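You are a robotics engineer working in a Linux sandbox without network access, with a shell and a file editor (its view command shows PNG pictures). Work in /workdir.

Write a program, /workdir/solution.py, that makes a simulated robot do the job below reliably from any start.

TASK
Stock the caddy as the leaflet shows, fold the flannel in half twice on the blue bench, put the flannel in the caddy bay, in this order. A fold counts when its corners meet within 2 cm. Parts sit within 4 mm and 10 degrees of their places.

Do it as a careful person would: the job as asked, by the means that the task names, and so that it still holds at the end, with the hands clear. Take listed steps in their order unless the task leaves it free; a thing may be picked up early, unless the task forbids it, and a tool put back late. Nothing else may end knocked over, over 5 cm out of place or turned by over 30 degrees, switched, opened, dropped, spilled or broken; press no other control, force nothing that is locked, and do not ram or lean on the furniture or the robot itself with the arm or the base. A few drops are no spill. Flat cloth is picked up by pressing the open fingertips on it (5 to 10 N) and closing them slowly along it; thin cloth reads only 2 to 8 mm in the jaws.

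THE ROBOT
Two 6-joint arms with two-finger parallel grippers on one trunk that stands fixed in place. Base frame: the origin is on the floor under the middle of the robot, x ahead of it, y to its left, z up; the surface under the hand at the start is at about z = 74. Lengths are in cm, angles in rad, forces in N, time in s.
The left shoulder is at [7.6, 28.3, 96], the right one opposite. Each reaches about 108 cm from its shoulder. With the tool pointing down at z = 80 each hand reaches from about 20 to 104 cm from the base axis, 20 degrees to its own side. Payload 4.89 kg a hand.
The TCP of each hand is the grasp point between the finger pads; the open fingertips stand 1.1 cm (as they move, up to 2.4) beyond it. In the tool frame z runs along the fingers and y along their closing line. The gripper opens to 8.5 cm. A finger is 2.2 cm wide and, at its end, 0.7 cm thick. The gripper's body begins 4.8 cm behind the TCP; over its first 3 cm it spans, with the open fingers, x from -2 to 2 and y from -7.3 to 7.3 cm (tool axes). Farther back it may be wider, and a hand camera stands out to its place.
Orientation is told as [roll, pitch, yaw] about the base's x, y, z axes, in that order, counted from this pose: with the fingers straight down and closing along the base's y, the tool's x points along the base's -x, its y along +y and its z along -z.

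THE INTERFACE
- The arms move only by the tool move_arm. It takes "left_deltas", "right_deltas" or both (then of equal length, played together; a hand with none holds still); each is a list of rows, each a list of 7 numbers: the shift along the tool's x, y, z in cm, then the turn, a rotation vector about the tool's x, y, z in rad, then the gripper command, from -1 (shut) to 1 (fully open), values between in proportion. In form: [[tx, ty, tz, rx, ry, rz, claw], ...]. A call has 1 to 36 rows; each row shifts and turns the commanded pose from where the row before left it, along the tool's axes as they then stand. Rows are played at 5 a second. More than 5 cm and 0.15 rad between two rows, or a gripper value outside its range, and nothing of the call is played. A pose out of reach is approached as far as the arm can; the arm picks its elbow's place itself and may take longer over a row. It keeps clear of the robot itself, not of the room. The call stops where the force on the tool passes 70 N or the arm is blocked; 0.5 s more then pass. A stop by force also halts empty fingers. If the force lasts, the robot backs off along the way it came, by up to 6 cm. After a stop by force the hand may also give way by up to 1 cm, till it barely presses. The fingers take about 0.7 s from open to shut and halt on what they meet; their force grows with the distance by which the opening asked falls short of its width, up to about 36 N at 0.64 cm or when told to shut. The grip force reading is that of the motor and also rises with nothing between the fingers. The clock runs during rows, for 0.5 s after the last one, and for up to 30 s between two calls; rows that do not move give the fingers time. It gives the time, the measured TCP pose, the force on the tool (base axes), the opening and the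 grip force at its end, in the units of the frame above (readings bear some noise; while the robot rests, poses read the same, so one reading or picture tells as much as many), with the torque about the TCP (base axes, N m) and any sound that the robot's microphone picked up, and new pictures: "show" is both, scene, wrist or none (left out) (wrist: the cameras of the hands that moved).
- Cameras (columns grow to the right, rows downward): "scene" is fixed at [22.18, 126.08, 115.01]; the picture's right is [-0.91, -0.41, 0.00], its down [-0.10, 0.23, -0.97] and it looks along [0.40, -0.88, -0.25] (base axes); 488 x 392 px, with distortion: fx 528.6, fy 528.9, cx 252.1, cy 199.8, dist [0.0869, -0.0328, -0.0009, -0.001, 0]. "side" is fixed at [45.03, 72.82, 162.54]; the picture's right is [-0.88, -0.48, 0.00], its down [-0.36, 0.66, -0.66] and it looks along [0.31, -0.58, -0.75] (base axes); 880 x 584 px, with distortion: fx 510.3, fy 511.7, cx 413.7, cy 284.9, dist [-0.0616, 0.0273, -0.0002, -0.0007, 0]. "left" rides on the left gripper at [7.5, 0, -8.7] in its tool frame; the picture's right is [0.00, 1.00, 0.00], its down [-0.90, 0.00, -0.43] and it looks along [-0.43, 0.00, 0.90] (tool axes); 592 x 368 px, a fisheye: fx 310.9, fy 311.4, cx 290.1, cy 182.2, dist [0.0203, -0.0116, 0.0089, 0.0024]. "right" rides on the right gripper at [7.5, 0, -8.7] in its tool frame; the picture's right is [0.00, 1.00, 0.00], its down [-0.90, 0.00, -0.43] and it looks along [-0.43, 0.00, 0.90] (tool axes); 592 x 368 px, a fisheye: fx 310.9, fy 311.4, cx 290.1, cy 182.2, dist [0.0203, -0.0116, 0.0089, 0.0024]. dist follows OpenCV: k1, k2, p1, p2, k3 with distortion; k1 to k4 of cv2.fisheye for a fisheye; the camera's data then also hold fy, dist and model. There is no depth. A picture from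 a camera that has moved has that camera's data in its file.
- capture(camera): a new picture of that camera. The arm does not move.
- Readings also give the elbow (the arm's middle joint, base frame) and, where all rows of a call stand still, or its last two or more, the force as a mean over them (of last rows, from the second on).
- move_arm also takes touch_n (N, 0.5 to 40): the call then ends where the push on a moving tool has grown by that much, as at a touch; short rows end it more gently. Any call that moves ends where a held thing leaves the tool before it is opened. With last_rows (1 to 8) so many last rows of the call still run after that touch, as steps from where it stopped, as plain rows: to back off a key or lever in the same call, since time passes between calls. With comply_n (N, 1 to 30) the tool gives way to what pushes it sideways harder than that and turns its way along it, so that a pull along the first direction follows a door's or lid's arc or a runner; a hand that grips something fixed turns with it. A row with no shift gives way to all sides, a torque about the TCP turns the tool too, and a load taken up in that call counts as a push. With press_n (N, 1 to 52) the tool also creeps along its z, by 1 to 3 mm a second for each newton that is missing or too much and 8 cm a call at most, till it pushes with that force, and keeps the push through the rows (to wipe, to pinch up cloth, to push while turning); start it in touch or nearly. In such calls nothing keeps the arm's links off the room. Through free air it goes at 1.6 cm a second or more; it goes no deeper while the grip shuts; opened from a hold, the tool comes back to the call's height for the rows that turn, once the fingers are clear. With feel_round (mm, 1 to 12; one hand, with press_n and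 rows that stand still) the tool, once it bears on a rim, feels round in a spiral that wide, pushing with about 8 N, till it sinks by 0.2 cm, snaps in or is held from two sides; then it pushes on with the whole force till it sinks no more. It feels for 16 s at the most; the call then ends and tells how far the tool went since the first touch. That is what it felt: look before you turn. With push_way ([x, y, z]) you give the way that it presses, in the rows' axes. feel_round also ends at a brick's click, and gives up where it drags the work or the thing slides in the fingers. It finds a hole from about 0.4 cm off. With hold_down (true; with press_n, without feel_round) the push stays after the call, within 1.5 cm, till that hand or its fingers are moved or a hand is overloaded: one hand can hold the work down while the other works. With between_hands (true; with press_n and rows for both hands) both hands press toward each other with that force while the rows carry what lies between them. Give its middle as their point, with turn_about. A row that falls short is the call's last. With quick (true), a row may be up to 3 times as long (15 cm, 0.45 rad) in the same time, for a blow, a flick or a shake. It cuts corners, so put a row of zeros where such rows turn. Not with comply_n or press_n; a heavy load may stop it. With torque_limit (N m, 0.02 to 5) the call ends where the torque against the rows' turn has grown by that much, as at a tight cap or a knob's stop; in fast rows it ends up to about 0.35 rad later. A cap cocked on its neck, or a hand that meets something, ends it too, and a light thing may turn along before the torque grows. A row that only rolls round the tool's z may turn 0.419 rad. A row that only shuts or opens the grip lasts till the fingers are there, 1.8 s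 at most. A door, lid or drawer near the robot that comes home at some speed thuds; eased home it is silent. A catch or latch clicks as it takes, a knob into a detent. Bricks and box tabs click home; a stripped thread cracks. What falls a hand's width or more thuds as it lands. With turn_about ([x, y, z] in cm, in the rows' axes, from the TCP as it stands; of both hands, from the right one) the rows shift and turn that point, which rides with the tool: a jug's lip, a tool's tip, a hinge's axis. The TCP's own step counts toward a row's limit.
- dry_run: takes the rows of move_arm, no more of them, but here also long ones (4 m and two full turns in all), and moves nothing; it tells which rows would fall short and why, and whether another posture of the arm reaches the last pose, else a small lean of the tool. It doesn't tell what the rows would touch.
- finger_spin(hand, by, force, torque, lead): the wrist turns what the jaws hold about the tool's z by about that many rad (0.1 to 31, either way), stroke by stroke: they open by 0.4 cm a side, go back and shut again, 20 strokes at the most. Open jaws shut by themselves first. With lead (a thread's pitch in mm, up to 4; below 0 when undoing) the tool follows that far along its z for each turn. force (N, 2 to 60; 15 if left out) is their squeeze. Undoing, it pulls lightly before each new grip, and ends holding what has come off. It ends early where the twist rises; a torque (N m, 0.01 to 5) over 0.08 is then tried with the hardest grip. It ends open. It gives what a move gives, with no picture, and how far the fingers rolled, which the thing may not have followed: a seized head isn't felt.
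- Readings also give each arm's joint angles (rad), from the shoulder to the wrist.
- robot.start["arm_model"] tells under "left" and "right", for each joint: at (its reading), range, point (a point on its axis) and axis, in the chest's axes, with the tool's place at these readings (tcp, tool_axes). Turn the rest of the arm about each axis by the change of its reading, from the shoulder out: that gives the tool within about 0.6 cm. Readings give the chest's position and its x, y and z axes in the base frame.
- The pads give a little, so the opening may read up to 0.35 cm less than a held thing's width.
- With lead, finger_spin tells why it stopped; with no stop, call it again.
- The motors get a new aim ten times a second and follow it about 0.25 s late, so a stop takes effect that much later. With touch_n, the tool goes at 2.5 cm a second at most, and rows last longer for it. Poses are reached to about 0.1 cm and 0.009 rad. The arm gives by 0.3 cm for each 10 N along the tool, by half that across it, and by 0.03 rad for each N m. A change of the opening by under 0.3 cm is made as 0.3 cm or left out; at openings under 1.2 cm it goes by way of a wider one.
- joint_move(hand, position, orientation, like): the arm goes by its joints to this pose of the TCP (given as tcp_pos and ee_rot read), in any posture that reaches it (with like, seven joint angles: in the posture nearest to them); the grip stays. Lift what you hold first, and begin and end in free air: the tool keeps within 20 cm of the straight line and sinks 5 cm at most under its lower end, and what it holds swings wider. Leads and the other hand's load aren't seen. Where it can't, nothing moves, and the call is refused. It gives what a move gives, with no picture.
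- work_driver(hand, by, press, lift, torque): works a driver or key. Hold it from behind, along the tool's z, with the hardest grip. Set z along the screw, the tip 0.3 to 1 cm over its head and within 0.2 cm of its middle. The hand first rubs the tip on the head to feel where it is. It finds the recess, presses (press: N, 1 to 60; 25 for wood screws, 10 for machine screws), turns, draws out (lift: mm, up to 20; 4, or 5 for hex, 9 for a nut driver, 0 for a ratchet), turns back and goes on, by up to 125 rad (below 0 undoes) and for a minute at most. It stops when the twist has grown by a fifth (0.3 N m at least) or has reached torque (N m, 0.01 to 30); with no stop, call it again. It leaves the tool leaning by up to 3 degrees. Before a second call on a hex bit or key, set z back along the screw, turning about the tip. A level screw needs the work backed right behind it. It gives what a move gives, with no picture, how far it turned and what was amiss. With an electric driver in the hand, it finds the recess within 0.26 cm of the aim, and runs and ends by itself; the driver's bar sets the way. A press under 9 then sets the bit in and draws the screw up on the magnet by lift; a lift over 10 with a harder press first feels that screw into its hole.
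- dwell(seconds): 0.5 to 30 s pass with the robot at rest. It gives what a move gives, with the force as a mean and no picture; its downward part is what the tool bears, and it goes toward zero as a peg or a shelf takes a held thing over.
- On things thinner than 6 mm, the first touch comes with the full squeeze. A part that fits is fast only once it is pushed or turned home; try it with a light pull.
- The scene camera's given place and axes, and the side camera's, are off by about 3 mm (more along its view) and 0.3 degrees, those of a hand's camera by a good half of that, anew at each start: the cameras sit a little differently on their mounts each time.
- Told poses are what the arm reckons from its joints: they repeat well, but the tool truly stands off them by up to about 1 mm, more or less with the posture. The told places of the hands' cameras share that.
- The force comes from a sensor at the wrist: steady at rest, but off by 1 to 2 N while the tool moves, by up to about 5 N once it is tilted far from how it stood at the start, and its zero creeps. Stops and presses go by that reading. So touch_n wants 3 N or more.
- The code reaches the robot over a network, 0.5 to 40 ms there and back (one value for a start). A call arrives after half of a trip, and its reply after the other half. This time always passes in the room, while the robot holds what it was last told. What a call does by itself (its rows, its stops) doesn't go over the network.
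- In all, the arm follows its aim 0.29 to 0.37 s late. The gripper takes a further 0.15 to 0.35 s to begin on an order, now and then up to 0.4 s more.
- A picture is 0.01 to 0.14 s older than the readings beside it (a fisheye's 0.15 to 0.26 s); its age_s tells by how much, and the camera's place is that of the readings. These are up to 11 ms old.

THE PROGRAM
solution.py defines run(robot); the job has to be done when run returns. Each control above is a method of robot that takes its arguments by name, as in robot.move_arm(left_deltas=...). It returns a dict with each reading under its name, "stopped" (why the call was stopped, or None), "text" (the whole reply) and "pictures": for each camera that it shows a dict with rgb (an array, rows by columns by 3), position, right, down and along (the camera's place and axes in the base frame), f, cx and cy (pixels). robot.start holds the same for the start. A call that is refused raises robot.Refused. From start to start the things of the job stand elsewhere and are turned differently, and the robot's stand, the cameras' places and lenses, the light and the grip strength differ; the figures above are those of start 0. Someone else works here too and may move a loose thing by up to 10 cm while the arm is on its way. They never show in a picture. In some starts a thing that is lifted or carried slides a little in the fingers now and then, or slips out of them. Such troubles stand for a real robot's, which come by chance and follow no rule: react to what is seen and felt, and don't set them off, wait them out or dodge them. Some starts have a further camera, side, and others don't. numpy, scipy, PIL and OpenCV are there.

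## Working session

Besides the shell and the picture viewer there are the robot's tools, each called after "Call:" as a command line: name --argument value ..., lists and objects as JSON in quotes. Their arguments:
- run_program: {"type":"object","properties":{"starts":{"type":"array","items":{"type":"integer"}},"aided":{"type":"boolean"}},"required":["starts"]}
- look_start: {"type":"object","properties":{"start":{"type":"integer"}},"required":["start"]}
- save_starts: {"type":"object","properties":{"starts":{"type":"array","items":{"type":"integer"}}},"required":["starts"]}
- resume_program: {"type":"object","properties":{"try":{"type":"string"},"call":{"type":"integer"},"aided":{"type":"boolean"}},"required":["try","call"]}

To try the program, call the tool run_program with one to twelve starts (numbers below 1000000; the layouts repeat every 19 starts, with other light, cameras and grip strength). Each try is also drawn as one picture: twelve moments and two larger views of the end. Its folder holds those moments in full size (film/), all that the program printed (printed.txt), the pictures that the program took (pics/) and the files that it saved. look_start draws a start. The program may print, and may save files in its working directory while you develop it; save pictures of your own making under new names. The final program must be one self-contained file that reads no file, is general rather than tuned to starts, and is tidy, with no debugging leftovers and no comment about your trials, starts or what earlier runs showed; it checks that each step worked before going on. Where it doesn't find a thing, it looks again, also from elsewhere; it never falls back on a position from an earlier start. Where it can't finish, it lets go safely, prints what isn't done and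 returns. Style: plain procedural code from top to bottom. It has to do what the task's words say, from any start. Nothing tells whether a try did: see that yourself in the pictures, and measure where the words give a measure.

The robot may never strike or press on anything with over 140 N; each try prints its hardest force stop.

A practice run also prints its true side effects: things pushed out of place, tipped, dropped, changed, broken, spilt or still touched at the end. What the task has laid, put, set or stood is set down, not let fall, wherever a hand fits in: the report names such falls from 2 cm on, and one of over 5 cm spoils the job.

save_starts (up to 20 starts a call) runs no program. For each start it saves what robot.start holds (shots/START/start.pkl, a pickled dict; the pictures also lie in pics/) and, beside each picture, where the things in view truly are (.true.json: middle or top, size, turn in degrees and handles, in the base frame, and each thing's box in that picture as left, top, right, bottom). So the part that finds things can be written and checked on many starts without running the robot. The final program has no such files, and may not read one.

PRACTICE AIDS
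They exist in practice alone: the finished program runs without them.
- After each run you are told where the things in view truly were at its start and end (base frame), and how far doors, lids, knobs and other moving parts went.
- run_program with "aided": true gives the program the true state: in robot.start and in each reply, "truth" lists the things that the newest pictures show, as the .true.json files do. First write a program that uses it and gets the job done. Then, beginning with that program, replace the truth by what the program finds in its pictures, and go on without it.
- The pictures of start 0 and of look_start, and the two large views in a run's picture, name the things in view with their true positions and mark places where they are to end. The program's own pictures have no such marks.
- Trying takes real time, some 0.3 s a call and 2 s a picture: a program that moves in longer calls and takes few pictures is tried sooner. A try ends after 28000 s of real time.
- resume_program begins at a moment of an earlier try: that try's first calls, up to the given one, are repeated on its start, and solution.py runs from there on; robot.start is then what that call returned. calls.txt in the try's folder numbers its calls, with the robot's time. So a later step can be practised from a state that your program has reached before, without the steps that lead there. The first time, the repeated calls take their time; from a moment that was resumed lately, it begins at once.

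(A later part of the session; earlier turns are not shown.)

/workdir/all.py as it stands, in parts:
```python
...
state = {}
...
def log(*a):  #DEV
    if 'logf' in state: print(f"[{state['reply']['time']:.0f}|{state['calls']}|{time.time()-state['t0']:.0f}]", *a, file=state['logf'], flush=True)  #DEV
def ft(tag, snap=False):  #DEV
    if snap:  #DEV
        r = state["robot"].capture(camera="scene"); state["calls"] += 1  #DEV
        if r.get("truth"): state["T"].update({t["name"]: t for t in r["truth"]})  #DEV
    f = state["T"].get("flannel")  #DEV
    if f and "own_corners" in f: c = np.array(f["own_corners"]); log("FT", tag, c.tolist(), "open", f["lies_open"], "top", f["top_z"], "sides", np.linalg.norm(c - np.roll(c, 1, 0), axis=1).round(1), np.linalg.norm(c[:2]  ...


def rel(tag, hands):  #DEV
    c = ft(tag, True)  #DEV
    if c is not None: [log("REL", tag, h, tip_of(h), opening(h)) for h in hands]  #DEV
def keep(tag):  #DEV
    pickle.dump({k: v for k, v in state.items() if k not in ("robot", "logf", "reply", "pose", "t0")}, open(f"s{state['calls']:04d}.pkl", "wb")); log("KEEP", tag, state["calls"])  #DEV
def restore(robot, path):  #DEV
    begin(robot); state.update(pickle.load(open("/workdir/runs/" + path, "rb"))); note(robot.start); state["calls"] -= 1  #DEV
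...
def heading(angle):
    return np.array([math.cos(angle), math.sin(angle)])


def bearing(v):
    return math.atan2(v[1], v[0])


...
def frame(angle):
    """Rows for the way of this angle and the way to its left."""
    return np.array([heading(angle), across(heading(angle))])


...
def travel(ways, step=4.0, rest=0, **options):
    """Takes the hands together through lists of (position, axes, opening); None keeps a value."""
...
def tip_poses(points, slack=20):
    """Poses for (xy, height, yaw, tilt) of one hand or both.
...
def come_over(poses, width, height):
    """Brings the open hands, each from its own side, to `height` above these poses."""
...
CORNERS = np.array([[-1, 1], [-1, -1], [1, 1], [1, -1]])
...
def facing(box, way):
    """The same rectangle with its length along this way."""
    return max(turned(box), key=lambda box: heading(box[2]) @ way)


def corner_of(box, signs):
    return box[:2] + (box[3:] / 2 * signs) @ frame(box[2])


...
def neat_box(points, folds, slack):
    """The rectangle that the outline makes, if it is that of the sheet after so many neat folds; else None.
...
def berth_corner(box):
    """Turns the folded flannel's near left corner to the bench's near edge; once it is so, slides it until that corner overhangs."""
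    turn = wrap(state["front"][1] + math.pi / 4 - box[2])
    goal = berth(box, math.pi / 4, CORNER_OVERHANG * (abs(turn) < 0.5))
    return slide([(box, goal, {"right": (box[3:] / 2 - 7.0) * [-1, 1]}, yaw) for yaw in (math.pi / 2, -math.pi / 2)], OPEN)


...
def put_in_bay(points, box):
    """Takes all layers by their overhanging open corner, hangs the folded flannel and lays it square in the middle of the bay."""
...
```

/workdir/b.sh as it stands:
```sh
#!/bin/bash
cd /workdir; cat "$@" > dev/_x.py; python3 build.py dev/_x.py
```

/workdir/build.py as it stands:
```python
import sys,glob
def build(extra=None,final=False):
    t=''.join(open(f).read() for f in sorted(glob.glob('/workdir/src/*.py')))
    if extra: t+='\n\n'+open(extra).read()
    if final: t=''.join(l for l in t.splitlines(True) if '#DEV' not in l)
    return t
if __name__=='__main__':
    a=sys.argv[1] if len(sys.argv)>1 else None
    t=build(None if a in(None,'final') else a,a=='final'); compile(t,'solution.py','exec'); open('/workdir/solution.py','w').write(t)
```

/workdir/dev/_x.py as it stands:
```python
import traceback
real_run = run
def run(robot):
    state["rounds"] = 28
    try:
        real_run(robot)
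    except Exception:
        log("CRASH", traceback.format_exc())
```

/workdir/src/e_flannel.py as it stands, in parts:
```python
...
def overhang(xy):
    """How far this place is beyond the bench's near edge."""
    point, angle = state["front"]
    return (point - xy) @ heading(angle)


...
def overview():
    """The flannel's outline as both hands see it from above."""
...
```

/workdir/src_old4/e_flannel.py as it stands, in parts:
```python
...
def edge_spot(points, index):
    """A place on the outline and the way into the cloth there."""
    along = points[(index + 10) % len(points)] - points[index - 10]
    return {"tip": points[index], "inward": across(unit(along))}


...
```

```bash
cd /workdir; cat src/f_handle.py; ls runs/045_start95/*.pkl | tr '\n' ' '; sed -n '530,548p' runs/045_start95/calls.txt | cut -c1-150
```

```text
# ---------------------------------------------------------------- handling the flannel

TIP = 2.4
NIP = 3.6
LIP = 0.75
LAYER = 0.11


def tip_of(hand):
    return place_of(hand) + TIP * axes_of(hand)[:, 2]


def holds(hand):
    return state["asked"][hand] == 0 and opening(hand) > 0.045


def standing(xy, height, yaw, lean):
    axes = tool_axes(yaw, lean)
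    return at_height(xy, BENCH_Z + height) - TIP * axes[:, 2], axes


def tip_pose(hand, xy, height, yaw, tilt):
    """The pose that has the fingertips there, tilted as asked, and leaning outward no more than the arm needs; or None."""
    away = outward(hand, xy)
    plane = bearing(away) + 0.17 * SIDE[hand]
    yaw = min(max(yaw, plane - 2.55, -3.0), plane + 2.55, 3.0)
    for lean in np.arange(0.0, 1.4, 0.03):
        if lean and np.linalg.norm(tilt + lean * away) > max(min(0.62 + 0.03 * height, 1.1), np.linalg.norm(tilt)):
            break
        pose = standing(xy, height, yaw, tilt + lean * away)
        if spare_reach(hand, *pose) > 1.5:
            return pose
    return None


def tip_poses(points, slack=20):
    """Poses for (xy, height, yaw, tilt) of one hand or both.

    Two hands lean apart as far as they must to keep clear. What is out of reach is drawn nearer as a whole, by `slack` at most.
    """
    middle = np.mean([point[0][:2] for point in points.values()], 0)
    for short in range(slack + 1):
        for apart in np.arange(0.0, 0.65, 0.05):
            poses = {hand: tip_pose(hand, xy[:2] - short * unit(middle), height, yaw, tilt + apart * unit(middle - xy[:2]))
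                     for hand, (xy, height, yaw, tilt) in points.items()}
            if not all(poses.values()):
                break
            if len(poses) == 1 or gap_between(*(arm_balls(hand, *pose) for hand, pose in poses.items())) > 1.5:
                if short: log("SHORT", short, points)  #DEV
                return poses
    raise Trouble("the hands cannot reach that far")


def guide(ways, **options):
    """Takes the fingertips through lists of (xy, height over the bench, yaw, tilt)."""
    stages = [tip_poses(dict(zip(ways, points))) for points in zip(*ways.values())]
    return travel({hand: [stage[hand] for stage in stages] for hand in ways}, **options)


def carry(ways, step=2.5, rest=1):
    """Guides the fingertips, and checks that the flannel came along."""
    arrived = guide(ways, step=step, rest=rest)
    if not all(holds(hand) for hand in ways):
        raise Trouble("the flannel slipped out of the fingers")
    if not arrived:
        raise Trouble("an arm was stopped while it carried the flannel")


def pinch_choices(hand, xy, inward, yaw_wish, turns):
    """(cost, pose) for the ways to stand both fingertips round this place, closing along `inward` but for a turn."""
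    choices = []
    for turn in turns:
        for flip in (-math.pi / 2, math.pi / 2):
            yaw = wrap(bearing(inward) + flip + turn)
            for lean in np.arange(-0.56, 0.57, 0.07):
                position, axes = standing(xy, 0.0, yaw, lean * heading(yaw) + LAYER / NIP * inward)
                if abs(yaw) < 2.9 and abs(yaw - yaw_wish) < 3.7 and spare_reach(hand, position + 3 * UP, axes) > 0.7:
                    choices.append((abs(turn) + abs(lean) + 2 * lean ** 2 + 0.1 * abs(yaw - yaw_wish), (position, axes)))
    return sorted(choices, key=lambda choice: choice[0])


def plan_pinch(spots, yaw_wishes, turns):
    """The cheapest way to pinch the flannel's edge at (xy, way inward) with one hand or both, as (cost, poses).

    One fingertip comes down on the bench just outside the edge, the other on the cloth.
    """
    tips = np.array([xy - LIP * inward for xy, inward in spots.values()])
    room = np.minimum(map_value(state["room"], tips), 3.0 * map_value(state["inside"], tips))
    crowding = 0.4 * np.maximum(5.0 - room, 0).sum() if room.min() > 1.2 else math.inf
    choices = {hand: pinch_choices(hand, xy + (NIP / 2 - LIP) * inward, inward, yaw_wishes[hand], turns)[:40]
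               for hand, (xy, inward) in spots.items()}
    if len(spots) == 1:
        return next(((cost + crowding, {hand: pose}) for hand in spots for cost, pose in choices[hand]), (math.inf, None))
    left, right = ([(cost, pose, arm_balls(hand, *pose)) for cost, pose in choices[hand]] for hand in HANDS)
    for first, second in sorted(((first, second) for first in left for second in right), key=lambda pair: pair[0][0] + pair[1][0]):
        if gap_between(first[2], second[2]) > 1.5:
            return first[0] + second[0] + crowding, {"left": first[1], "right": second[1]}
    return math.inf, None


def pinch(poses, width, press):
    """Presses the open fingertips on the cloth and closes them slowly. Gives the hands that caught none of it."""
    for hand, (position, axes) in poses.items():
        move(hand, position - 0.6 * UP, axes, step=0.3, touch_n=3.0)
    hs = {h: round(place_of(h)[2] - poses[h][0][2], 2) for h in poses}  #DEV
    widths = [width, width, *np.arange(width, 0.8, -0.35), 0.0, 0.0]
    play({hand: [(*state["pose"][hand], opened) for opened in widths] for hand in poses}, press_n=press)
    for h in poses: log("PINCH", h, tip_of(h)[:2], width, "h", hs[h], "w", opening(h), state["reply"][h + "_grip_force"], "ypl", np.r_[yaw_and_lean(axes_of(h))])  #DEV
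    return [hand for hand in poses if not holds(hand)]


def come_over(poses, width, height):
    """Brings the open hands, each from its own side, to `height` above these poses."""
    aside = 7.0 * (len(poses) - 1) * np.array([0, 1, 0])
    first = tip_poses({hand: (position + TIP * axes[:, 2] + SIDE[hand] * aside, height + 7.0, *yaw_and_lean(axes))
                       for hand, (position, axes) in poses.items()})
    if not travel({hand: [(*first[hand], width), (position + height * UP, axes)] for hand, (position, axes) in poses.items()}, step=3.5, rest=2):
        raise Trouble("an arm was stopped on its way to the flannel")


def edge_shift(hand, xy, inward):
    """Looks how far inward of this place the flannel's edge really is."""
    points, real = flannel_outline([look(hand)])
    depth, aside = (points - xy) @ inward, (points - xy) @ across(inward)
    near = real & (np.abs(depth) < 2.0) & (np.abs(aside) < 1.2)
    if near.sum() < 8:
        raise Trouble("the flannel is not where it was")
    log("edge shift", hand, depth[near].min().round(2), np.median(depth[near]).round(2))  #DEV
    return np.percentile(depth[near], 20)


def take(spots, poses, nip=NIP, press=7.0):
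    """Pinches the flannel's edge with each of these hands, a second time harder where the first catches nothing."""
    if poses is None:
        raise Trouble("the flannel is out of reach")
    state.update({("inward", hand): bearing(inward) for hand, (_, inward) in spots.items()})
    come_over(poses, nip, 6.5)
    poses = {hand: (position + at_height(edge_shift(hand, *spots[hand]) * spots[hand][1], 0.0), axes) for hand, (position, axes) in poses.items()}
    travel({hand: [(position + 2.5 * UP,)] for hand, (position, _) in poses.items()}, step=1.5)
    missed = pinch(poses, nip, press)
    if missed:
        travel({hand: [(place_of(hand) + 1.5 * UP,), (None, None, nip + 1.0)] for hand in missed}, step=1.5, rest=2)
        missed = pinch({hand: poses[hand] for hand in missed}, nip + 1.0, press + 3.0)
    if missed:
        raise Trouble("the fingers did not catch the flannel")


def withdraw(*hands):
    """Draws the fingers back along their length, then up and apart."""
    travel({hand: [(place_of(hand) - 3.0 * axes_of(hand)[:, 2] + UP,)] for hand in hands}, step=1.8)
    aside = 6.0 * (len(hands) - 1)
    guide({hand: [(tip_of(hand)[:2] + aside * SIDE[hand] * LEFT, 13.0, yaw_of(hand), 0.0)] for hand in hands}, step=2.5)


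def release(*hands):
    travel({hand: [(None, None, 1.4), (place_of(hand) + 0.4 * UP, None, 2.8)] for hand in hands}, rest=3)
    withdraw(*hands)


def strip(way, runs, half_widths):
    """Points that cover a shape which lies along `way` and has these half widths."""
    return np.array([run * way + side * across(way) for run in np.linspace(runs[0], runs[-1], 2 + int((runs[-1] - runs[0]) / 2))
                     for side in np.linspace(-1, 1, 11) * np.interp(run, runs, half_widths)])


def hold_of(hands, xy, angle):
    """How the hands hold an edge whose middle is at xy and whose cloth lies toward `angle`: (offset aside, yaw against it)."""
    return {hand: ((tip_of(hand)[:2] - xy) @ across(heading(angle)), yaw_of(hand) - angle) for hand in hands}


def held_at(hold, xy, height, angle, tilt):
    """Where the fingertips are with the held edge's middle at xy, the cloth toward `angle` and the tips tilted that way."""
    return {hand: (xy + aside * across(heading(angle)), height, angle + yaw, tilt * heading(angle)) for hand, (aside, yaw) in hold.items()}


def strain(hold, stages):
    """How far the hands must lean from the tilt asked, and how near they come to things, at the worst of these stages."""
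    worst = 0.0
    for stage in stages:
        points = held_at(hold, *stage)
        try:
            poses = tip_poses(points, slack=0)
        except Trouble:
            return math.inf
        for hand, pose in poses.items():
            lean = np.linalg.norm(yaw_and_lean(pose[1])[1] - points[hand][3])
            worst = max(worst, lean / (1.0 + 0.1 * stage[1]) + 0.5 * overlap(arm_balls(hand, *pose), 3.0))
    return worst


def swing(hold, stages, **options):
    """Carries the held edge through stages of (xy of its middle, height, angle of the way into the cloth, tilt)."""
    points = [held_at(hold, *stage) for stage in stages]
    carry({hand: [point[hand] for point in points] for hand in hold}, **options)
    state.update({("inward", hand): stages[-1][2] for hand in hold})


def hang(hold, start, angle, goal, new_angle, height):
    """Peels the flannel off the bench by the held edge until it hangs free, turns it and brings it to `goal`."""
    toward = unit(state["flannel"] - start)
    peeled = start + 6.6 * toward
    stages = [(start + 1.5 * toward, 5.0, angle, 0.0), (peeled, 22.0, angle, 0.0)]
    stages += [(peeled + share * (goal - peeled), height + 2.0, angle + share * (new_angle - angle), 0.0) for share in (0.25, 0.5, 0.75, 1.0)]
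    swing(hold, stages + [(goal, height, new_angle, 0.0)], rest=4)
    ft("hang", True)  #DEV


def best_place(options, shape, stages, margin):
    """Where to lay down what hangs from the hands: near the bench's middle, `margin` clear of things and within easy reach.

    The options are (merit, hold, angle now, angle in which the cloth is to trail), the shape is a strip's runs, half widths and
    offset to the first hand's side, and the stages are (run, height, tilt). Gives the hands' end and the best option.
    """
    places = MAP_XY[::4, ::4].reshape(-1, 2)
    places = places[map_value(state["inside"], places, -9.0) > 0]
    home = state["front"][0] + 15.0 * AHEAD
    plans = [(-math.inf, None, None)]
    for option in options:
        merit, hold, _, angle = option
        way = heading(angle)
        footprint = strip(way, *shape[:2]) + shape[2] * np.sign(next(iter(hold.values()))[0]) * across(way)
        room = map_value(state["room"], places[:, None] + footprint, 9.0).min(1)
        inside = map_value(state["inside"], places[:, None] + footprint, -9.0).min(1)
        scores = merit + np.minimum(room, margin) + 2 * np.minimum(inside, 2.0) - 0.1 * np.linalg.norm(places + footprint.mean(0) - home, axis=1)
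        for _ in range(25):
            score, end = scores.max(), places[scores.argmax()]
            if score < max(plan[0] for plan in plans):
                break
            plans.append((score - 4.0 * strain(hold, [(end + run * way, height, angle, tilt) for run, height, tilt in stages]), end, option))
            plans[-1] += (room[scores.argmax()], inside[scores.argmax()], (score - plans[-1][0]) / 4)  #DEV
            scores[np.linalg.norm(places - end, axis=1) < 3.0] = -math.inf
    plan = max(plans, key=lambda plan: plan[0])
    if plan[1] is None:
        raise Trouble("there is no place in reach to lay the flannel")
    log("place", plan[1], "angle %.2f room %.1f inside %.1f strain %.2f" % (plan[2][3], *plan[3:]), len(plans)); plan = plan[:3]  #DEV
    return plan[1:]


def lay_down(start, options, shape, margin, tilt):
    """Hangs the flannel from the hands and drags it down onto the bench at the best place. Gives the way that it trails."""
    free = shape[0][-1]
    stages = [(free + 5.5, free + 5.0, 0.0), (0.55 * free + 4.0, 0.55 * free, tilt / 3), (3.0, 2.2, tilt), (0.0, 1.2, tilt)]
    end, (_, hold, angle, new_angle) = best_place(options, shape, stages, margin)
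    way = heading(new_angle)
    hang(hold, start, angle, end + stages[0][0] * way, new_angle, free + 3.0)
    state["flannel"] = end + free / 2 * way
    swing(hold, [(end + run * way, height, new_angle, tilt) for run, height, tilt in stages[1:]], step=0.8 + free / 22)
    return way


runs/045_start95/s0291.pkl runs/045_start95/s0317.pkl runs/045_start95/s0336.pkl runs/045_start95/s0358.pkl runs/045_start95/s0383.pkl runs/045_start95/s0402.pkl runs/045_start95/s0413.pkl runs/045_start95/s0424.pkl runs/045_start95/s0447.pkl runs/045_start95/s0466.pkl runs/045_start95/s0477.pkl runs/045_start95/s0488.pkl runs/045_start95/s0511.pkl runs/045_start95/s0522.pkl runs/045_start95/s0533.pkl runs/045_start95/s0544.pkl runs/045_start95/v0002.pkl runs/045_start95/v0003.pkl runs/045_start95/v0005.pkl runs/045_start95/v0006.pkl runs/045_start95/v0009.pkl runs/045_start95/v0011.pkl runs/045_start95/v0013.pkl runs/045_start95/v0015.pkl runs/045_start95/v0018.pkl runs/045_start95/v0020.pkl runs/045_start95/v0022.pkl runs/045_start95/v0029.pkl runs/045_start95/v0032.pkl runs/045_start95/v0038.pkl runs/045_start95/v0040.pkl runs/045_start95/v0044.pkl runs/045_start95/v0047.pkl runs/045_start95/v0051.pkl runs/045_start95/v0053.pkl runs/045_start95/v0055.pkl runs/045_start95/v0063.pkl runs/045_start95/v0066.pkl runs/045_start95/v0068.pkl runs/045_start95/v0082.pkl runs/045_start95/v0084.pkl runs/045_start95/v0088.pkl runs/045_start95/v0091.pkl runs/045_start95/v0097.pkl runs/045_start95/v0099.pkl runs/045_start95/v0103.pkl runs/045_start95/v0106.pkl runs/045_start95/v0108.pkl runs/045_start95/v0128.pkl runs/045_start95/v0130.pkl runs/045_start95/v0135.pkl runs/045_start95/v0138.pkl runs/045_start95/v0142.pkl runs/045_start95/v0144.pkl runs/045_start95/v0146.pkl runs/045_start95/v0154.pkl runs/045_start95/v0157.pkl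 runs/045_start95/v0159.pkl runs/045_start95/v0169.pkl runs/045_start95/v0171.pkl runs/045_start95/v0179.pkl runs/045_start95/v0182.pkl runs/045_start95/v0184.pkl runs/045_start95/v0198.pkl runs/045_start95/v0200.pkl runs/045_start95/v0205.pkl runs/045_start95/v0208.pkl runs/045_start95/v0214.pkl runs/045_start95/v0216.pkl runs/045_start95/v0224.pkl runs/045_start95/v0227.pkl runs/045_start95/v0229.pkl runs/045_start95/v0242.pkl runs/045_start95/v0243.pkl runs/045_start95/v0245.pkl runs/045_start95/v0246.pkl runs/045_start95/v0249.pkl runs/045_start95/v0251.pkl runs/045_start95/v0259.pkl runs/045_start95/v0266.pkl runs/045_start95/v0268.pkl runs/045_start95/v0272.pkl runs/045_start95/v0279.pkl runs/045_start95/v0281.pkl runs/045_start95/v0282.pkl runs/045_start95/v0284.pkl runs/045_start95/v0285.pkl runs/045_start95/v0287.pkl runs/045_start95/v0288.pkl runs/045_start95/v0290.pkl runs/045_start95/v0291.pkl runs/045_start95/v0294.pkl runs/045_start95/v0303.pkl runs/045_start95/v0305.pkl runs/045_start95/v0316.pkl runs/045_start95/v0317.pkl runs/045_start95/v0319.pkl runs/045_start95/v0320.pkl runs/045_start95/v0335.pkl runs/045_start95/v0336.pkl runs/045_start95/v0338.pkl runs/045_start95/v0339.pkl runs/045_start95/v0357.pkl runs/045_start95/v0358.pkl runs/045_start95/v0361.pkl runs/045_start95/v0369.pkl runs/045_start95/v0371.pkl runs/045_start95/v0382.pkl runs/045_start95/v0383.pkl runs/045_start95/v0385.pkl runs/045_start95/v0386.pkl runs/045_start95/v0401.pkl runs/045_start95/v0402.pkl runs/045_start95/v0412.pkl runs/045_start95/v0413.pkl runs/045_start95/v0423.pkl runs/045_start95/v0424.pkl runs/045_start95/v0428.pkl runs/045_start95/v0429.pkl runs/045_start95/v0433.pkl runs/045_start95/v0434.pkl runs/045_start95/v0436.pkl runs/045_start95/v0437.pkl runs/045_start95/v0446.pkl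 runs/045_start95/v0447.pkl runs/045_start95/v0465.pkl runs/045_start95/v0466.pkl runs/045_start95/v0476.pkl runs/045_start95/v0477.pkl runs/045_start95/v0487.pkl runs/045_start95/v0488.pkl runs/045_start95/v0492.pkl runs/045_start95/v0493.pkl runs/045_start95/v0497.pkl runs/045_start95/v0498.pkl runs/045_start95/v0500.pkl runs/045_start95/v0501.pkl runs/045_start95/v0510.pkl runs/045_start95/v0511.pkl runs/045_start95/v0521.pkl runs/045_start95/v0522.pkl runs/045_start95/v0532.pkl runs/045_start95/v0533.pkl runs/045_start95/v0543.pkl runs/045_start95/v0544.pkl runs/045_start95/v0547.pkl runs/045_start95/v0551.pkl runs/045_start95/v0558.pkl runs/045_start95/v0567.pkl runs/045_start95/v0570.pkl runs/045_start95/v0572.pkl runs/045_start95/v0580.pkl runs/045_start95/v0587.pkl 530 956.7 s move_arm
531 960.1 s move_arm
532 960.2 s capture
533 960.2 s capture
534 963.4 s move_arm
535 967.1 s move_arm
536 970.1 s move_arm
537 970.1 s capture
538 972.5 s move_arm
539 972.5 s capture
540 973.8 s move_arm
541 975.5 s move_arm
542 979.0 s move_arm
543 979.0 s capture
544 979.0 s capture
545 982.1 s move_arm
546 985.0 s move_arm
547 985.1 s capture
548 989.6 s move_arm
```

```bash
cd /workdir; grep -n "def overhang" -A8 src/e_flannel.py; grep -n "def find_front" -A28 src/e_flannel.py; grep -n "def overview" -A32 src/e_flannel.py
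cat > dev/w1.py <<'EOF'
import traceback
def wipe(box, gap=0.9, depth=1.6, tilt=0.25):
    inward = heading(box[2] - math.pi / 4)
    edge = edge_spot(corner_of(box, CORNERS[0]), bearing(inward)) + 0.3 * inward
    yaw = math.pi / 2
    pose = lambda u, h: tip_poses({"right": (edge - u * inward, h, bearing(inward) + yaw, tilt * inward)}, slack=0)["right"]
    come_over({"right": pose(-5.0, 0.95)}, 0.0, 3.0)
    for way in ([(-5.0, 0.95), (0.0, 0.95)], [(0.9, 0.75), (gap + 0.55, 0.2)], [(gap + 0.7, -0.6)], [(gap + 0.7, -depth)], [(5.0, -depth), (5.0, 8.0)]):
        travel({"right": [pose(*p) for p in way]}, step=0.6 if way[-1][1] < 5 else 2.0, rest=1)
        rel("wipe%s" % (way[-1],), ["right"])
def run(robot):
    restore(robot, "045_start95/s0533.pkl")
    try:
        global CORNER_OVERHANG
        ways = state["job"]["ways"]
        def packet():
            points, real = overview()
            box = neat_box(points, 2, 1.3)
            return points, facing(box, ways.sum(0) @ frame(-0.75 * math.pi))
        points, box = packet()
        CORNER_OVERHANG = 2.1
        berth_corner(box)
        points, box = packet()
        log("OVERHANG", overhang(corner_of(box, CORNERS[0])), state["front"]); keep("w")
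        wipe(box)
        points, box = packet()
        log("OVERHANG", overhang(corner_of(box, CORNERS[0])))
        CORNER_OVERHANG = 3.8
        berth_corner(box)
        points, box = packet()
        put_in_bay(points, box)
        ft("END", True)
    except Exception:
        log("CRASH", traceback.format_exc())
EOF
./b.sh dev/w1.py
```

```text
172:def overhang(xy):
173-    """How far this place is beyond the bench's near edge."""
174-    point, angle = state["front"]
175-    return (point - xy) @ heading(angle)
176-
177-
178-def watching_pose(hand, xy, distance):
179-    """A pose that has this place in the middle of the picture's free part."""
180-    for lean in np.arange(0.0, 1.0, 0.05):
153:def find_front():
154-    """Looks down on the bench's near edge. Keeps a point on it and the angle from there onto the bench."""
155-    x = MAP_XY[state["top"]][:, 0].min() + 4.0
156-    travel({hand: route(hand, *camera_pose([x, 16.0 * SIDE[hand], BENCH_Z + 36.0], 0.0, -0.25 * AHEAD), BENCH_Z + 16, OPEN) for hand in HANDS},
157-           step=4.8, rest=2)
158-    points = np.zeros((0, 2))
159-    for view in map(look, HANDS):
160-        blue, other = (to_map(view, mask) > 0.5 for mask in (view["bench"], view["seen"] & ~view["bench"] & ~flannel_mask(view)))
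161-        step = blue[4:] & blue[2:-2] & other[1:-3] & other[:-4] & (np.abs(state["inside"][2:-2]) < 2.5)
162-        points = np.vstack([points, MAP_XY[2:-2][step] - CELL / 2 * AHEAD])
163-    points = points[(np.abs(points[:, 1]) < 40) & (points[:, 0] < x + 1)]
164-    if len(points) < 80:
165-        raise Trouble("the bench's near edge is not in sight")
166-    offset, slope = least_squares(lambda line: line[0] + line[1] * points[:, 1] - points[:, 0], [np.median(points[:, 0]), 0.0],
167-                                  loss="cauchy", f_scale=0.2).x
168-    state["front"] = offset * AHEAD, -math.atan(slope)
169-    log("front", len(points), state["front"])  #DEV
170-
171-
172-def overhang(xy):
173-    """How far this place is beyond the bench's near edge."""
174-    point, angle = state["front"]
175-    return (point - xy) @ heading(angle)
176-
177-
178-def watching_pose(hand, xy, distance):
179-    """A pose that has this place in the middle of the picture's free part."""
180-    for lean in np.arange(0.0, 1.0, 0.05):
181-        axes = tool_axes(0.0, lean * outward(hand, xy))
188:def overview():
189-    """The flannel's outline as both hands see it from above."""
190-    for _ in range(3):
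191-        xy = state["flannel"]
192-        goals = {hand: watching_pose(hand, [xy[0], np.clip(xy[1] + 11 * SIDE[hand], *sorted((-10 * SIDE[hand], 50 * SIDE[hand])))], 45.0)
193-                 for hand in HANDS}
194-        travel({hand: [(*goals[hand], OPEN)] for hand in HANDS}, step=4.8, rest=2)
195-        views = [look(hand) for hand in HANDS]
196-        try:
197-            points, real = flannel_outline(views)
198-        except Trouble:
199-            views = survey()
200-            points, real = flannel_outline(views)
201-        state["flannel"] = (points.min(0) + points.max(0)) / 2
202-        if np.linalg.norm(state["flannel"] - xy) < 7:
203-            break
204-    note_room(views)
205-    ft("overview")  #DEV
206-    return points, real
```

Call:
resume_program --try "045_start95" --call 533 --aided true

```text
start 95: the program ran to its end; ended at 1060 s after 61 calls; force stops 0; side effects: dauber block was pushed out of place; picture: runs/046_start95/film.png
truly, at the start (base frame, cm): cream jar middle [77.6, 42.9, 76.3], turned -107.0 degrees; welt brush middle [89.7, 31.7, 75.9], turned -58.0 degrees; suede eraser middle [73.2, 13.4, 75.7], turned 69.0 degrees; white dauber middle [62.6, 19.9, 76.9], turned -127.0 degrees; red dauber middle [77.7, 27.4, 76.9], turned 180.0 degrees; flannel middle [91.1, 15.1, 75.8], its own corners [[97.4, 22.6, 74.4], [95.0, 13.3, 74.1], [95.9, 4.3, 76.1], [80.1, 21.1, 74.1]], 28% lying open; blue bench top [94.7, -9.7, 74.0], turned -90.0 degrees; caddy bay top [86.2, -43.2, 74.5], turned -90.0 degrees; dauber block middle [67.2, 7.3, 75.0], turned -90.0 degrees
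truly, at the end (base frame, cm): cream jar middle [70.8, -35.4, 76.8], turned -15.0 degrees; welt brush middle [72.6, -44.5, 76.4], turned -90.0 degrees; suede eraser middle [68.9, -44.3, 76.2], turned 90.0 degrees; white dauber middle [69.0, -51.8, 77.3], turned -142.0 degrees; red dauber middle [72.8, -51.8, 77.3], turned 173.0 degrees; flannel middle [85.7, -42.5, 74.9], its own corners [[77.5, -35.5, 74.9], [78.8, -35.0, 75.9], [77.7, -36.6, 74.6], [78.0, -35.5, 74.6]], 27% lying open; blue bench top [94.7, -9.7, 74.0], turned -90.0 degrees; caddy bay top [86.2, -43.2, 74.5], turned -90.0 degrees; shine caddy middle [82.4, -43.2, 75.5], turned -90.0 degrees; leaflet middle [111.4, -44.8, 87.3], turned -93.0 degrees; dauber block middle [67.3, 37.4, 75.0], turned -90.0 degrees; laces middle [72.2, 66.5, 74.9], turned -85.0 degrees
```

```bash
cd /workdir; grep -E "FT|OVERH|BOX|CRASH|mv right" runs/046_start95/log.txt | sed -E 's/sides.*//; s/ypl.*F/F/; s/ M .*//' | cut -c1-170 | head -90
```

```text
[962|534|1]    mv right [ 68.04 -13.62 108.38] err [-0.02 -0.02 -0.02] 0.006 F [-0.4, -0.4, 1.6]
[962|536|3] FT overview [[62.3, -4.4, 74.2], [64.1, -2.9, 76.6], [63.3, -5.0, 74.1], [62.6, -3.9, 74.1]] open 0.27 top 76.6 
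[962|536|3] BOX 2 [73.32 -2.7  -0.74 14.7  16.95] ragged 0.18 [0.48 0.48 0.11 0.58] False
[968|538|7]    mv right [71.94 -3.71 79.33] err [-0.13 -0.15 -0.07] 0.008 F [-0.4, 0.0, 1.6]
[972|539|11]    mv right [72.1  -3.65 75.51] err [ 0.03 -0.09  0.91] 0.003 F [-0.4, -0.3, 3.4]
[972|540|11] FT pressed [[62.3, -4.4, 74.2], [64.2, -3.0, 76.6], [63.3, -5.0, 74.1], [62.5, -3.9, 74.1]] open 0.27 top 76.6 
[973|541|17]    mv right [67.66 -3.31 75.42] err [ 0.09  0.01 -0.09] 0.002 F [1.3, -0.5, 4.6]
[973|542|17] FT slid [[58.0, -3.6, 74.0], [60.0, -2.3, 76.6], [59.0, -4.3, 74.1], [58.4, -3.2, 73.6]] open 0.27 top 76.6 
[975|543|20]    mv right [67.6  -3.29 79.29] err [-0.05  0.02 -0.13] 0.002 F [-0.4, -0.1, 1.2]
[976|544|20]    mv right [67.55 -3.29 89.41] err [-0.05  0.    0.01] 0.000 F [-0.2, -0.3, 1.0]
[980|545|23]    mv right [ 63.43 -13.46 108.37] err [-0.    0.07 -0.03] 0.003 F [-0.2, 0.4, 1.4]
[980|547|25] FT overview [[58.0, -3.6, 74.0], [59.8, -2.3, 76.6], [59.0, -4.3, 74.1], [58.4, -3.2, 73.6]] open 0.27 top 76.6 
[980|547|25] BOX 2 [69.02 -2.42  0.78 17.   14.79] ragged 0.34 [-0.14  0.47  0.5   0.15] False
[980|547|25] OVERHANG 1.9908174608104277 (array([59.78,  0.  ]), -0.002890559805517928)
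[984|548|28]    mv right [64.26 -3.22 80.26] err [ 0.08 -0.03 -0.02] 0.002 F [-0.5, 0.1, 2.1]
[988|549|33]    mv right [59.14 -3.13 77.31] err [-0.04  0.05  0.03] 0.002 F [0.1, -0.1, 1.7]
[988|550|34] FT wipe(0.0, 0.95) [[58.0, -3.6, 73.9], [58.3, -2.1, 75.6], [59.0, -4.3, 74.1], [58.4, -3.2, 73.6]] open 0.27 top 76.1 
[990|551|37]    mv right [57.8  -3.18 76.54] err [ 0.07 -0.    0.01] 0.002 F [-0.3, 0.1, 2.0]
[990|552|37] FT wipe(1.4500000000000002, 0.2) [[58.0, -3.6, 73.7], [58.1, -2.1, 73.9], [59.0, -4.3, 74.0], [58.4, -3.1, 73.6]] open 0.27 top 76.1 
[991|553|40]    mv right [57.5  -3.19 75.68] err [-0.08 -0.01 -0.05] 0.002 F [-0.5, -0.1, 2.2]
[991|554|41] FT wipe(1.6, -0.6) [[58.4, -3.6, 73.1], [58.6, -2.2, 73.3], [59.1, -4.3, 73.8], [58.7, -3.1, 73.2]] open 0.27 top 76.1 
[992|555|43]    mv right [57.58 -3.16 74.73] err [0.   0.02 0.  ] 0.007 F [-0.9, 0.0, 2.6]
[992|556|44] FT wipe(1.6, -1.6) [[59.0, -3.7, 73.0], [59.2, -2.3, 73.3], [59.4, -4.3, 73.9], [59.2, -3.2, 73.1]] open 0.26 top 76.1 
[995|557|47]    mv right [54.21 -3.17 84.36] err [0.03 0.   0.03] 0.005 F [-0.5, 0.2, 1.5]
[995|558|48] FT wipe(5.0, 8.0) [[58.0, -3.6, 73.4], [57.8, -2.0, 75.0], [58.9, -4.3, 74.1], [58.3, -3.2, 73.5]] open 0.27 top 76.1 
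[998|559|50]    mv right [ 63.38 -13.26 108.46] err [-0.09  0.15  0.06] 0.006 F [-0.6, 0.0, 1.4]
[998|561|52] FT overview [[58.0, -3.6, 73.4], [57.8, -2.0, 75.0], [58.9, -4.3, 74.1], [58.3, -3.2, 73.5]] open 0.27 top 76.1 
[998|561|52] BOX 2 [68.82 -2.43  0.78 16.99 14.83] ragged 0.49 [0.05 0.54 0.42 0.14] False
[998|561|52] OVERHANG 2.209031373527639
[1006|563|56]    mv right [67.48 -3.24 79.38] err [ 0.02 -0.06 -0.02] 0.006 F [-0.2, 0.1, 1.6]
[1008|564|60]    mv right [67.45 -3.22 75.51] err [-0.01 -0.04  0.91] 0.006 F [-0.6, -0.1, 3.3]
[1008|565|60] FT pressed [[57.7, -3.5, 73.8], [57.9, -1.9, 75.4], [58.9, -4.3, 74.1], [58.3, -3.1, 73.5]] open 0.27 top 76.1 
[1010|566|64]    mv right [65.94 -3.24 75.45] err [ 0.07  0.04 -0.06] 0.006 F [1.2, 0.1, 4.0]
[1010|567|65] FT slid [[56.4, -3.6, 73.8], [56.6, -2.0, 75.5], [57.6, -4.4, 73.9], [57.0, -3.2, 73.6]] open 0.27 top 76.2 
[1011|568|67]    mv right [65.91 -3.23 79.31] err [-0.02  0.02 -0.14] 0.000 F [-0.4, 0.0, 0.6]
[1013|569|68]    mv right [65.82 -3.24 89.4 ] err [-0.1  -0.01  0.  ] 0.004 F [-0.8, 0.5, 1.4]
[1016|570|70]    mv right [ 61.79 -13.52 108.46] err [-0.    0.    0.06] 0.002 F [0.0, 0.0, 1.2]
[1016|572|72] FT overview [[56.6, -3.6, 73.4], [56.5, -2.0, 75.0], [57.6, -4.3, 73.7], [57.2, -3.3, 73.2]] open 0.27 top 76.1 
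[1016|572|72] BOX 2 [67.56 -2.48  0.78 17.03 14.76] ragged 0.84 [0.09 0.56 0.49 0.14] False
[1022|574|75]    mv right [ 92.19 -43.57 100.  ] err [-0.15 -0.29  0.  ] 0.007 F [-0.2, 0.0, 1.4]
[1027|576|78]    mv right [56.83 -2.88 87.79] err [-0.    0.05  0.09] 0.005 F [-0.5, 0.4, 2.1]
[1029|577|79]    mv right [57.38 -2.88 73.84] err [ 0.05  0.05 -0.06] 0.004 F [-0.8, 0.8, 2.6]
[1035|578|90]    mv right [57.92 -2.93 76.76] err [ 0.11 -0.    0.28] 0.005 F [0.9, 0.8, 5.1]
[1035|580|91] FT gripped [[57.1, -3.5, 77.6], [57.1, -2.1, 77.8], [58.0, -4.4, 76.4], [57.5, -3.2, 77.0]] open 0.26 top 77.8 
[1040|581|105]    mv right [ 72.28  -2.93 101.15] err [-0.04  0.03 -0.32] 0.003 F [-0.6, 0.2, 0.8]
[1040|582|106] FT raised [[71.9, -3.5, 102.3], [72.0, -2.0, 102.4], [72.2, -4.4, 100.8], [72.0, -3.1, 101.6]] open 0.11 top 102.4 
[1046|583|125]    mv right [ 94.41 -51.27 101.76] err [0.17 0.11 0.1 ] 0.007 F [-0.6, 0.7, 1.3]
[1046|584|126] FT hung [[93.7, -51.4, 102.9], [94.8, -50.5, 103.0], [93.4, -52.2, 101.4], [94.1, -51.2, 102.2]] open 0.1 top 103.0 
[1052|585|147]    mv right [ 80.21 -37.45  78.31] err [-0.1   0.    0.15] 0.005 F [0.5, 0.0, 3.3]
[1052|587|149] FT laid [[79.4, -37.5, 79.4], [80.4, -36.6, 79.5], [79.2, -38.4, 77.9], [79.9, -37.3, 78.7]] open 0.25 top 79.5 
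[1054|588|153]    mv right [ 80.07 -37.16  78.99] err [ 0.04  0.01 -0.07] 0.009 F [-0.7, 0.4, 1.4]
[1054|589|154] FT opened [[78.9, -37.1, 79.0], [80.6, -36.5, 79.3], [78.8, -38.1, 77.6], [79.3, -36.9, 78.3]] open 0.26 top 79.3 
[1057|590|160]    mv right [ 78.57 -35.78  78.19] err [-0.05 -0.02  0.01] 0.002 F [0.3, -0.2, 1.3]
[1057|591|161] FT stroked [[77.5, -35.5, 74.9], [78.8, -35.0, 75.9], [77.7, -36.6, 74.6], [78.0, -35.5, 74.6]] open 0.27 top 76.5 
[1058|592|162]    mv right [ 78.85 -36.06  82.15] err [ 0.03 -0.02 -0.02] 0.000 F [0.2, -0.2, 0.9]
[1060|593|162]    mv right [ 78.62 -35.84  89.38] err [-0.03  0.02 -0.02] 0.006 F [-0.4, 0.3, 1.1]
[1060|594|163] FT END [[77.5, -35.5, 74.9], [78.8, -35.0, 75.9], [77.7, -36.6, 74.6], [78.0, -35.5, 74.6]] open 0.27 top 76.5 
```

```bash
cd /workdir
sed -i 's/CORNER_OVERHANG = 2.1/CORNER_OVERHANG = 2.7/; s/        wipe(box)/        wipe(box, 0.65, 2.2)/' dev/w1.py; ./b.sh dev/w1.py
```

```text
(no output)
```

Call:
resume_program --try "045_start95" --call 533 --aided true

```text
start 95: the program ran to its end; ended at 1061 s after 61 calls; force stops 0; side effects: dauber block was pushed out of place; picture: runs/047_start95/film.png
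truly, at the start (base frame, cm): cream jar middle [77.6, 42.9, 76.3], turned -107.0 degrees; welt brush middle [89.7, 31.7, 75.9], turned -58.0 degrees; suede eraser middle [73.2, 13.4, 75.7], turned 69.0 degrees; white dauber middle [62.6, 19.9, 76.9], turned -127.0 degrees; red dauber middle [77.7, 27.4, 76.9], turned 180.0 degrees; flannel middle [91.1, 15.1, 75.8], its own corners [[97.4, 22.6, 74.4], [95.0, 13.3, 74.1], [95.9, 4.3, 76.1], [80.1, 21.1, 74.1]], 28% lying open; blue bench top [94.7, -9.7, 74.0], turned -90.0 degrees; caddy bay top [86.2, -43.2, 74.5], turned -90.0 degrees; dauber block middle [67.2, 7.3, 75.0], turned -90.0 degrees
truly, at the end (base frame, cm): cream jar middle [70.8, -35.4, 76.8], turned -15.0 degrees; welt brush middle [72.6, -44.5, 76.4], turned -90.0 degrees; suede eraser middle [68.9, -44.3, 76.2], turned 90.0 degrees; white dauber middle [69.0, -51.8, 77.3], turned -142.0 degrees; red dauber middle [72.8, -51.8, 77.3], turned 173.0 degrees; flannel middle [86.3, -42.5, 75.0], its own corners [[77.8, -35.5, 74.7], [80.0, -35.5, 76.6], [78.3, -36.8, 74.6], [78.4, -35.8, 74.6]], 27% lying open; blue bench top [94.7, -9.7, 74.0], turned -90.0 degrees; caddy bay top [86.2, -43.2, 74.5], turned -90.0 degrees; shine caddy middle [82.4, -43.2, 75.5], turned -90.0 degrees; leaflet middle [111.4, -44.8, 87.3], turned -93.0 degrees; dauber block middle [67.3, 37.4, 75.0], turned -90.0 degrees; laces middle [72.2, 66.5, 74.9], turned -85.0 degrees
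```

```bash
cd /workdir; grep -E "FT|OVERH|CRASH" runs/047_start95/log.txt | sed -E 's/open 0.*//' | cut -c1-170 | head -90; grep "mv right" runs/047_start95/log.txt | sed -n 8,14p | sed -E 's/ypl.*F/F/; s/ M .*//'
```

```text
[962|536|4] FT overview [[62.3, -4.4, 74.2], [64.1, -2.9, 76.6], [63.3, -5.0, 74.1], [62.6, -3.9, 74.1]] 
[971|540|11] FT pressed [[62.3, -4.4, 74.2], [64.2, -3.0, 76.6], [63.3, -5.0, 74.1], [62.5, -3.9, 74.1]] 
[973|542|17] FT slid [[57.5, -3.6, 74.0], [59.5, -2.2, 76.6], [58.5, -4.3, 74.1], [57.9, -3.2, 73.6]] 
[980|547|24] FT overview [[57.4, -3.6, 73.9], [59.2, -2.3, 76.6], [58.4, -4.3, 74.1], [57.9, -3.2, 73.5]] 
[980|547|24] OVERHANG 2.553972949309566 (array([59.78,  0.  ]), -0.002890559805517928)
[988|550|32] FT wipe(0.0, 0.95) [[57.4, -3.6, 74.0], [58.1, -2.2, 76.1], [58.4, -4.3, 74.1], [57.9, -3.2, 73.5]] 
[990|552|37] FT wipe(1.2000000000000002, 0.2) [[57.4, -3.5, 73.3], [57.1, -2.1, 74.5], [58.5, -4.3, 73.5], [58.0, -3.1, 73.0]] 
[991|554|41] FT wipe(1.35, -0.6) [[58.1, -3.6, 71.8], [57.1, -2.2, 72.9], [59.0, -4.3, 72.7], [59.1, -3.1, 71.9]] 
[993|556|47] FT wipe(1.35, -2.2) [[59.3, -3.4, 70.7], [57.6, -2.3, 71.4], [59.6, -4.1, 71.7], [59.6, -3.0, 71.0]] 
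[995|558|52] FT wipe(5.0, 8.0) [[57.1, -3.4, 70.3], [55.4, -2.0, 72.5], [57.8, -4.2, 71.6], [57.7, -3.2, 70.9]] 
[999|561|56] FT overview [[57.1, -3.4, 70.3], [55.4, -2.0, 72.5], [57.8, -4.2, 71.6], [57.7, -3.2, 70.9]] 
[999|561|56] OVERHANG 5.848369714018771
[1009|565|66] FT pressed [[55.7, -3.2, 71.3], [54.7, -2.0, 74.2], [56.9, -4.2, 72.2], [56.5, -3.2, 71.5]] 
[1012|567|74] FT slid [[56.0, -3.7, 73.4], [57.8, -2.4, 76.4], [57.6, -4.6, 73.9], [57.0, -3.7, 73.2]] 
[1018|572|82] FT overview [[56.2, -3.8, 72.8], [57.1, -2.2, 75.7], [57.7, -4.6, 73.6], [57.3, -3.7, 72.7]] 
[1037|580|109] FT gripped [[56.8, -3.7, 77.9], [57.1, -2.0, 77.8], [58.0, -4.7, 76.4], [57.4, -3.6, 77.1]] 
[1041|582|128] FT raised [[71.6, -3.6, 102.2], [71.9, -1.9, 101.9], [72.1, -4.6, 100.4], [71.8, -3.5, 101.3]] 
[1047|584|149] FT hung [[93.8, -51.2, 103.0], [95.1, -50.2, 102.7], [93.5, -52.2, 101.2], [94.0, -51.2, 102.1]] 
[1054|587|175] FT laid [[79.9, -37.4, 79.7], [81.3, -36.5, 79.4], [79.8, -38.6, 77.9], [80.3, -37.5, 78.8]] 
[1056|589|181] FT opened [[79.3, -36.9, 79.2], [82.3, -37.3, 78.7], [79.3, -38.1, 77.6], [79.8, -37.0, 78.3]] 
[1058|591|188] FT stroked [[77.8, -35.5, 74.7], [79.7, -35.1, 76.4], [78.3, -36.8, 74.6], [78.4, -35.8, 74.6]] 
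[1061|594|191] FT END [[77.8, -35.5, 74.7], [80.0, -35.5, 76.6], [78.3, -36.8, 74.6], [78.4, -35.8, 74.6]] 
[984|548|27]    mv right [64.17 -3.24 80.21] err [-0.01 -0.02 -0.07] 0.008 F [-0.5, 0.0, 2.1]
[988|549|32]    mv right [59.18 -3.2  77.28] err [ 0.   -0.06  0.  ] 0.006 F [0.2, -0.1, 1.8]
[990|551|37]    mv right [57.99 -3.08 76.54] err [0.01 0.04 0.01] 0.010 F [-0.1, 0.3, 2.6]
[991|553|41]    mv right [57.82 -3.17 75.79] err [-0.01 -0.05  0.06] 0.007 F [-1.0, 0.1, 3.2]
[993|555|46]    mv right [57.75 -3.08 74.1 ] err [-0.08  0.04 -0.03] 0.003 F [-2.0, 0.3, 2.9]
[995|557|51]    mv right [54.22 -3.02 84.3 ] err [ 0.04  0.04 -0.03] 0.003 F [-0.7, 0.0, 1.2]
[999|559|54]    mv right [ 62.9  -13.49 108.43] err [-0.07 -0.    0.03] 0.002 F [-0.5, 0.2, 0.9]
```

```bash
cd /workdir; sed -i 's/CORNER_OVERHANG = 2.7/CORNER_OVERHANG = 1.6/; s/wipe(box, 0.65, 2.2)/wipe(box, 0.7, 1.2)/' dev/w1.py; ./b.sh dev/w1.py
```

```text
(no output)
```

Call:
resume_program --try "045_start95" --call 533 --aided true

```text
start 95: the program ran to its end; ended at 1060 s after 61 calls; force stops 0; side effects: dauber block was pushed out of place; picture: runs/048_start95/film.png
truly, at the start (base frame, cm): cream jar middle [77.6, 42.9, 76.3], turned -107.0 degrees; welt brush middle [89.7, 31.7, 75.9], turned -58.0 degrees; suede eraser middle [73.2, 13.4, 75.7], turned 69.0 degrees; white dauber middle [62.6, 19.9, 76.9], turned -127.0 degrees; red dauber middle [77.7, 27.4, 76.9], turned 180.0 degrees; flannel middle [91.1, 15.1, 75.8], its own corners [[97.4, 22.6, 74.4], [95.0, 13.3, 74.1], [95.9, 4.3, 76.1], [80.1, 21.1, 74.1]], 28% lying open; blue bench top [94.7, -9.7, 74.0], turned -90.0 degrees; caddy bay top [86.2, -43.2, 74.5], turned -90.0 degrees;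 dauber block middle [67.2, 7.3, 75.0], turned -90.0 degrees
truly, at the end (base frame, cm): cream jar middle [70.8, -35.4, 76.8], turned -15.0 degrees; welt brush middle [72.6, -44.5, 76.4], turned -90.0 degrees; suede eraser middle [68.9, -44.3, 76.2], turned 90.0 degrees; white dauber middle [69.0, -51.8, 77.3], turned -142.0 degrees; red dauber middle [72.8, -51.8, 77.3], turned 173.0 degrees; flannel middle [85.8, -42.2, 74.9], its own corners [[77.5, -35.3, 74.9], [79.0, -34.7, 76.1], [77.7, -36.3, 74.6], [78.0, -35.4, 74.6]], 26% lying open; blue bench top [94.7, -9.7, 74.0], turned -90.0 degrees; caddy bay top [86.2, -43.2, 74.5], turned -90.0 degrees; shine caddy middle [82.4, -43.2, 75.5], turned -90.0 degrees; leaflet middle [111.4, -44.8, 87.3], turned -93.0 degrees; dauber block middle [67.3, 37.4, 75.0], turned -90.0 degrees; laces middle [72.2, 66.5, 74.9], turned -85.0 degrees
```

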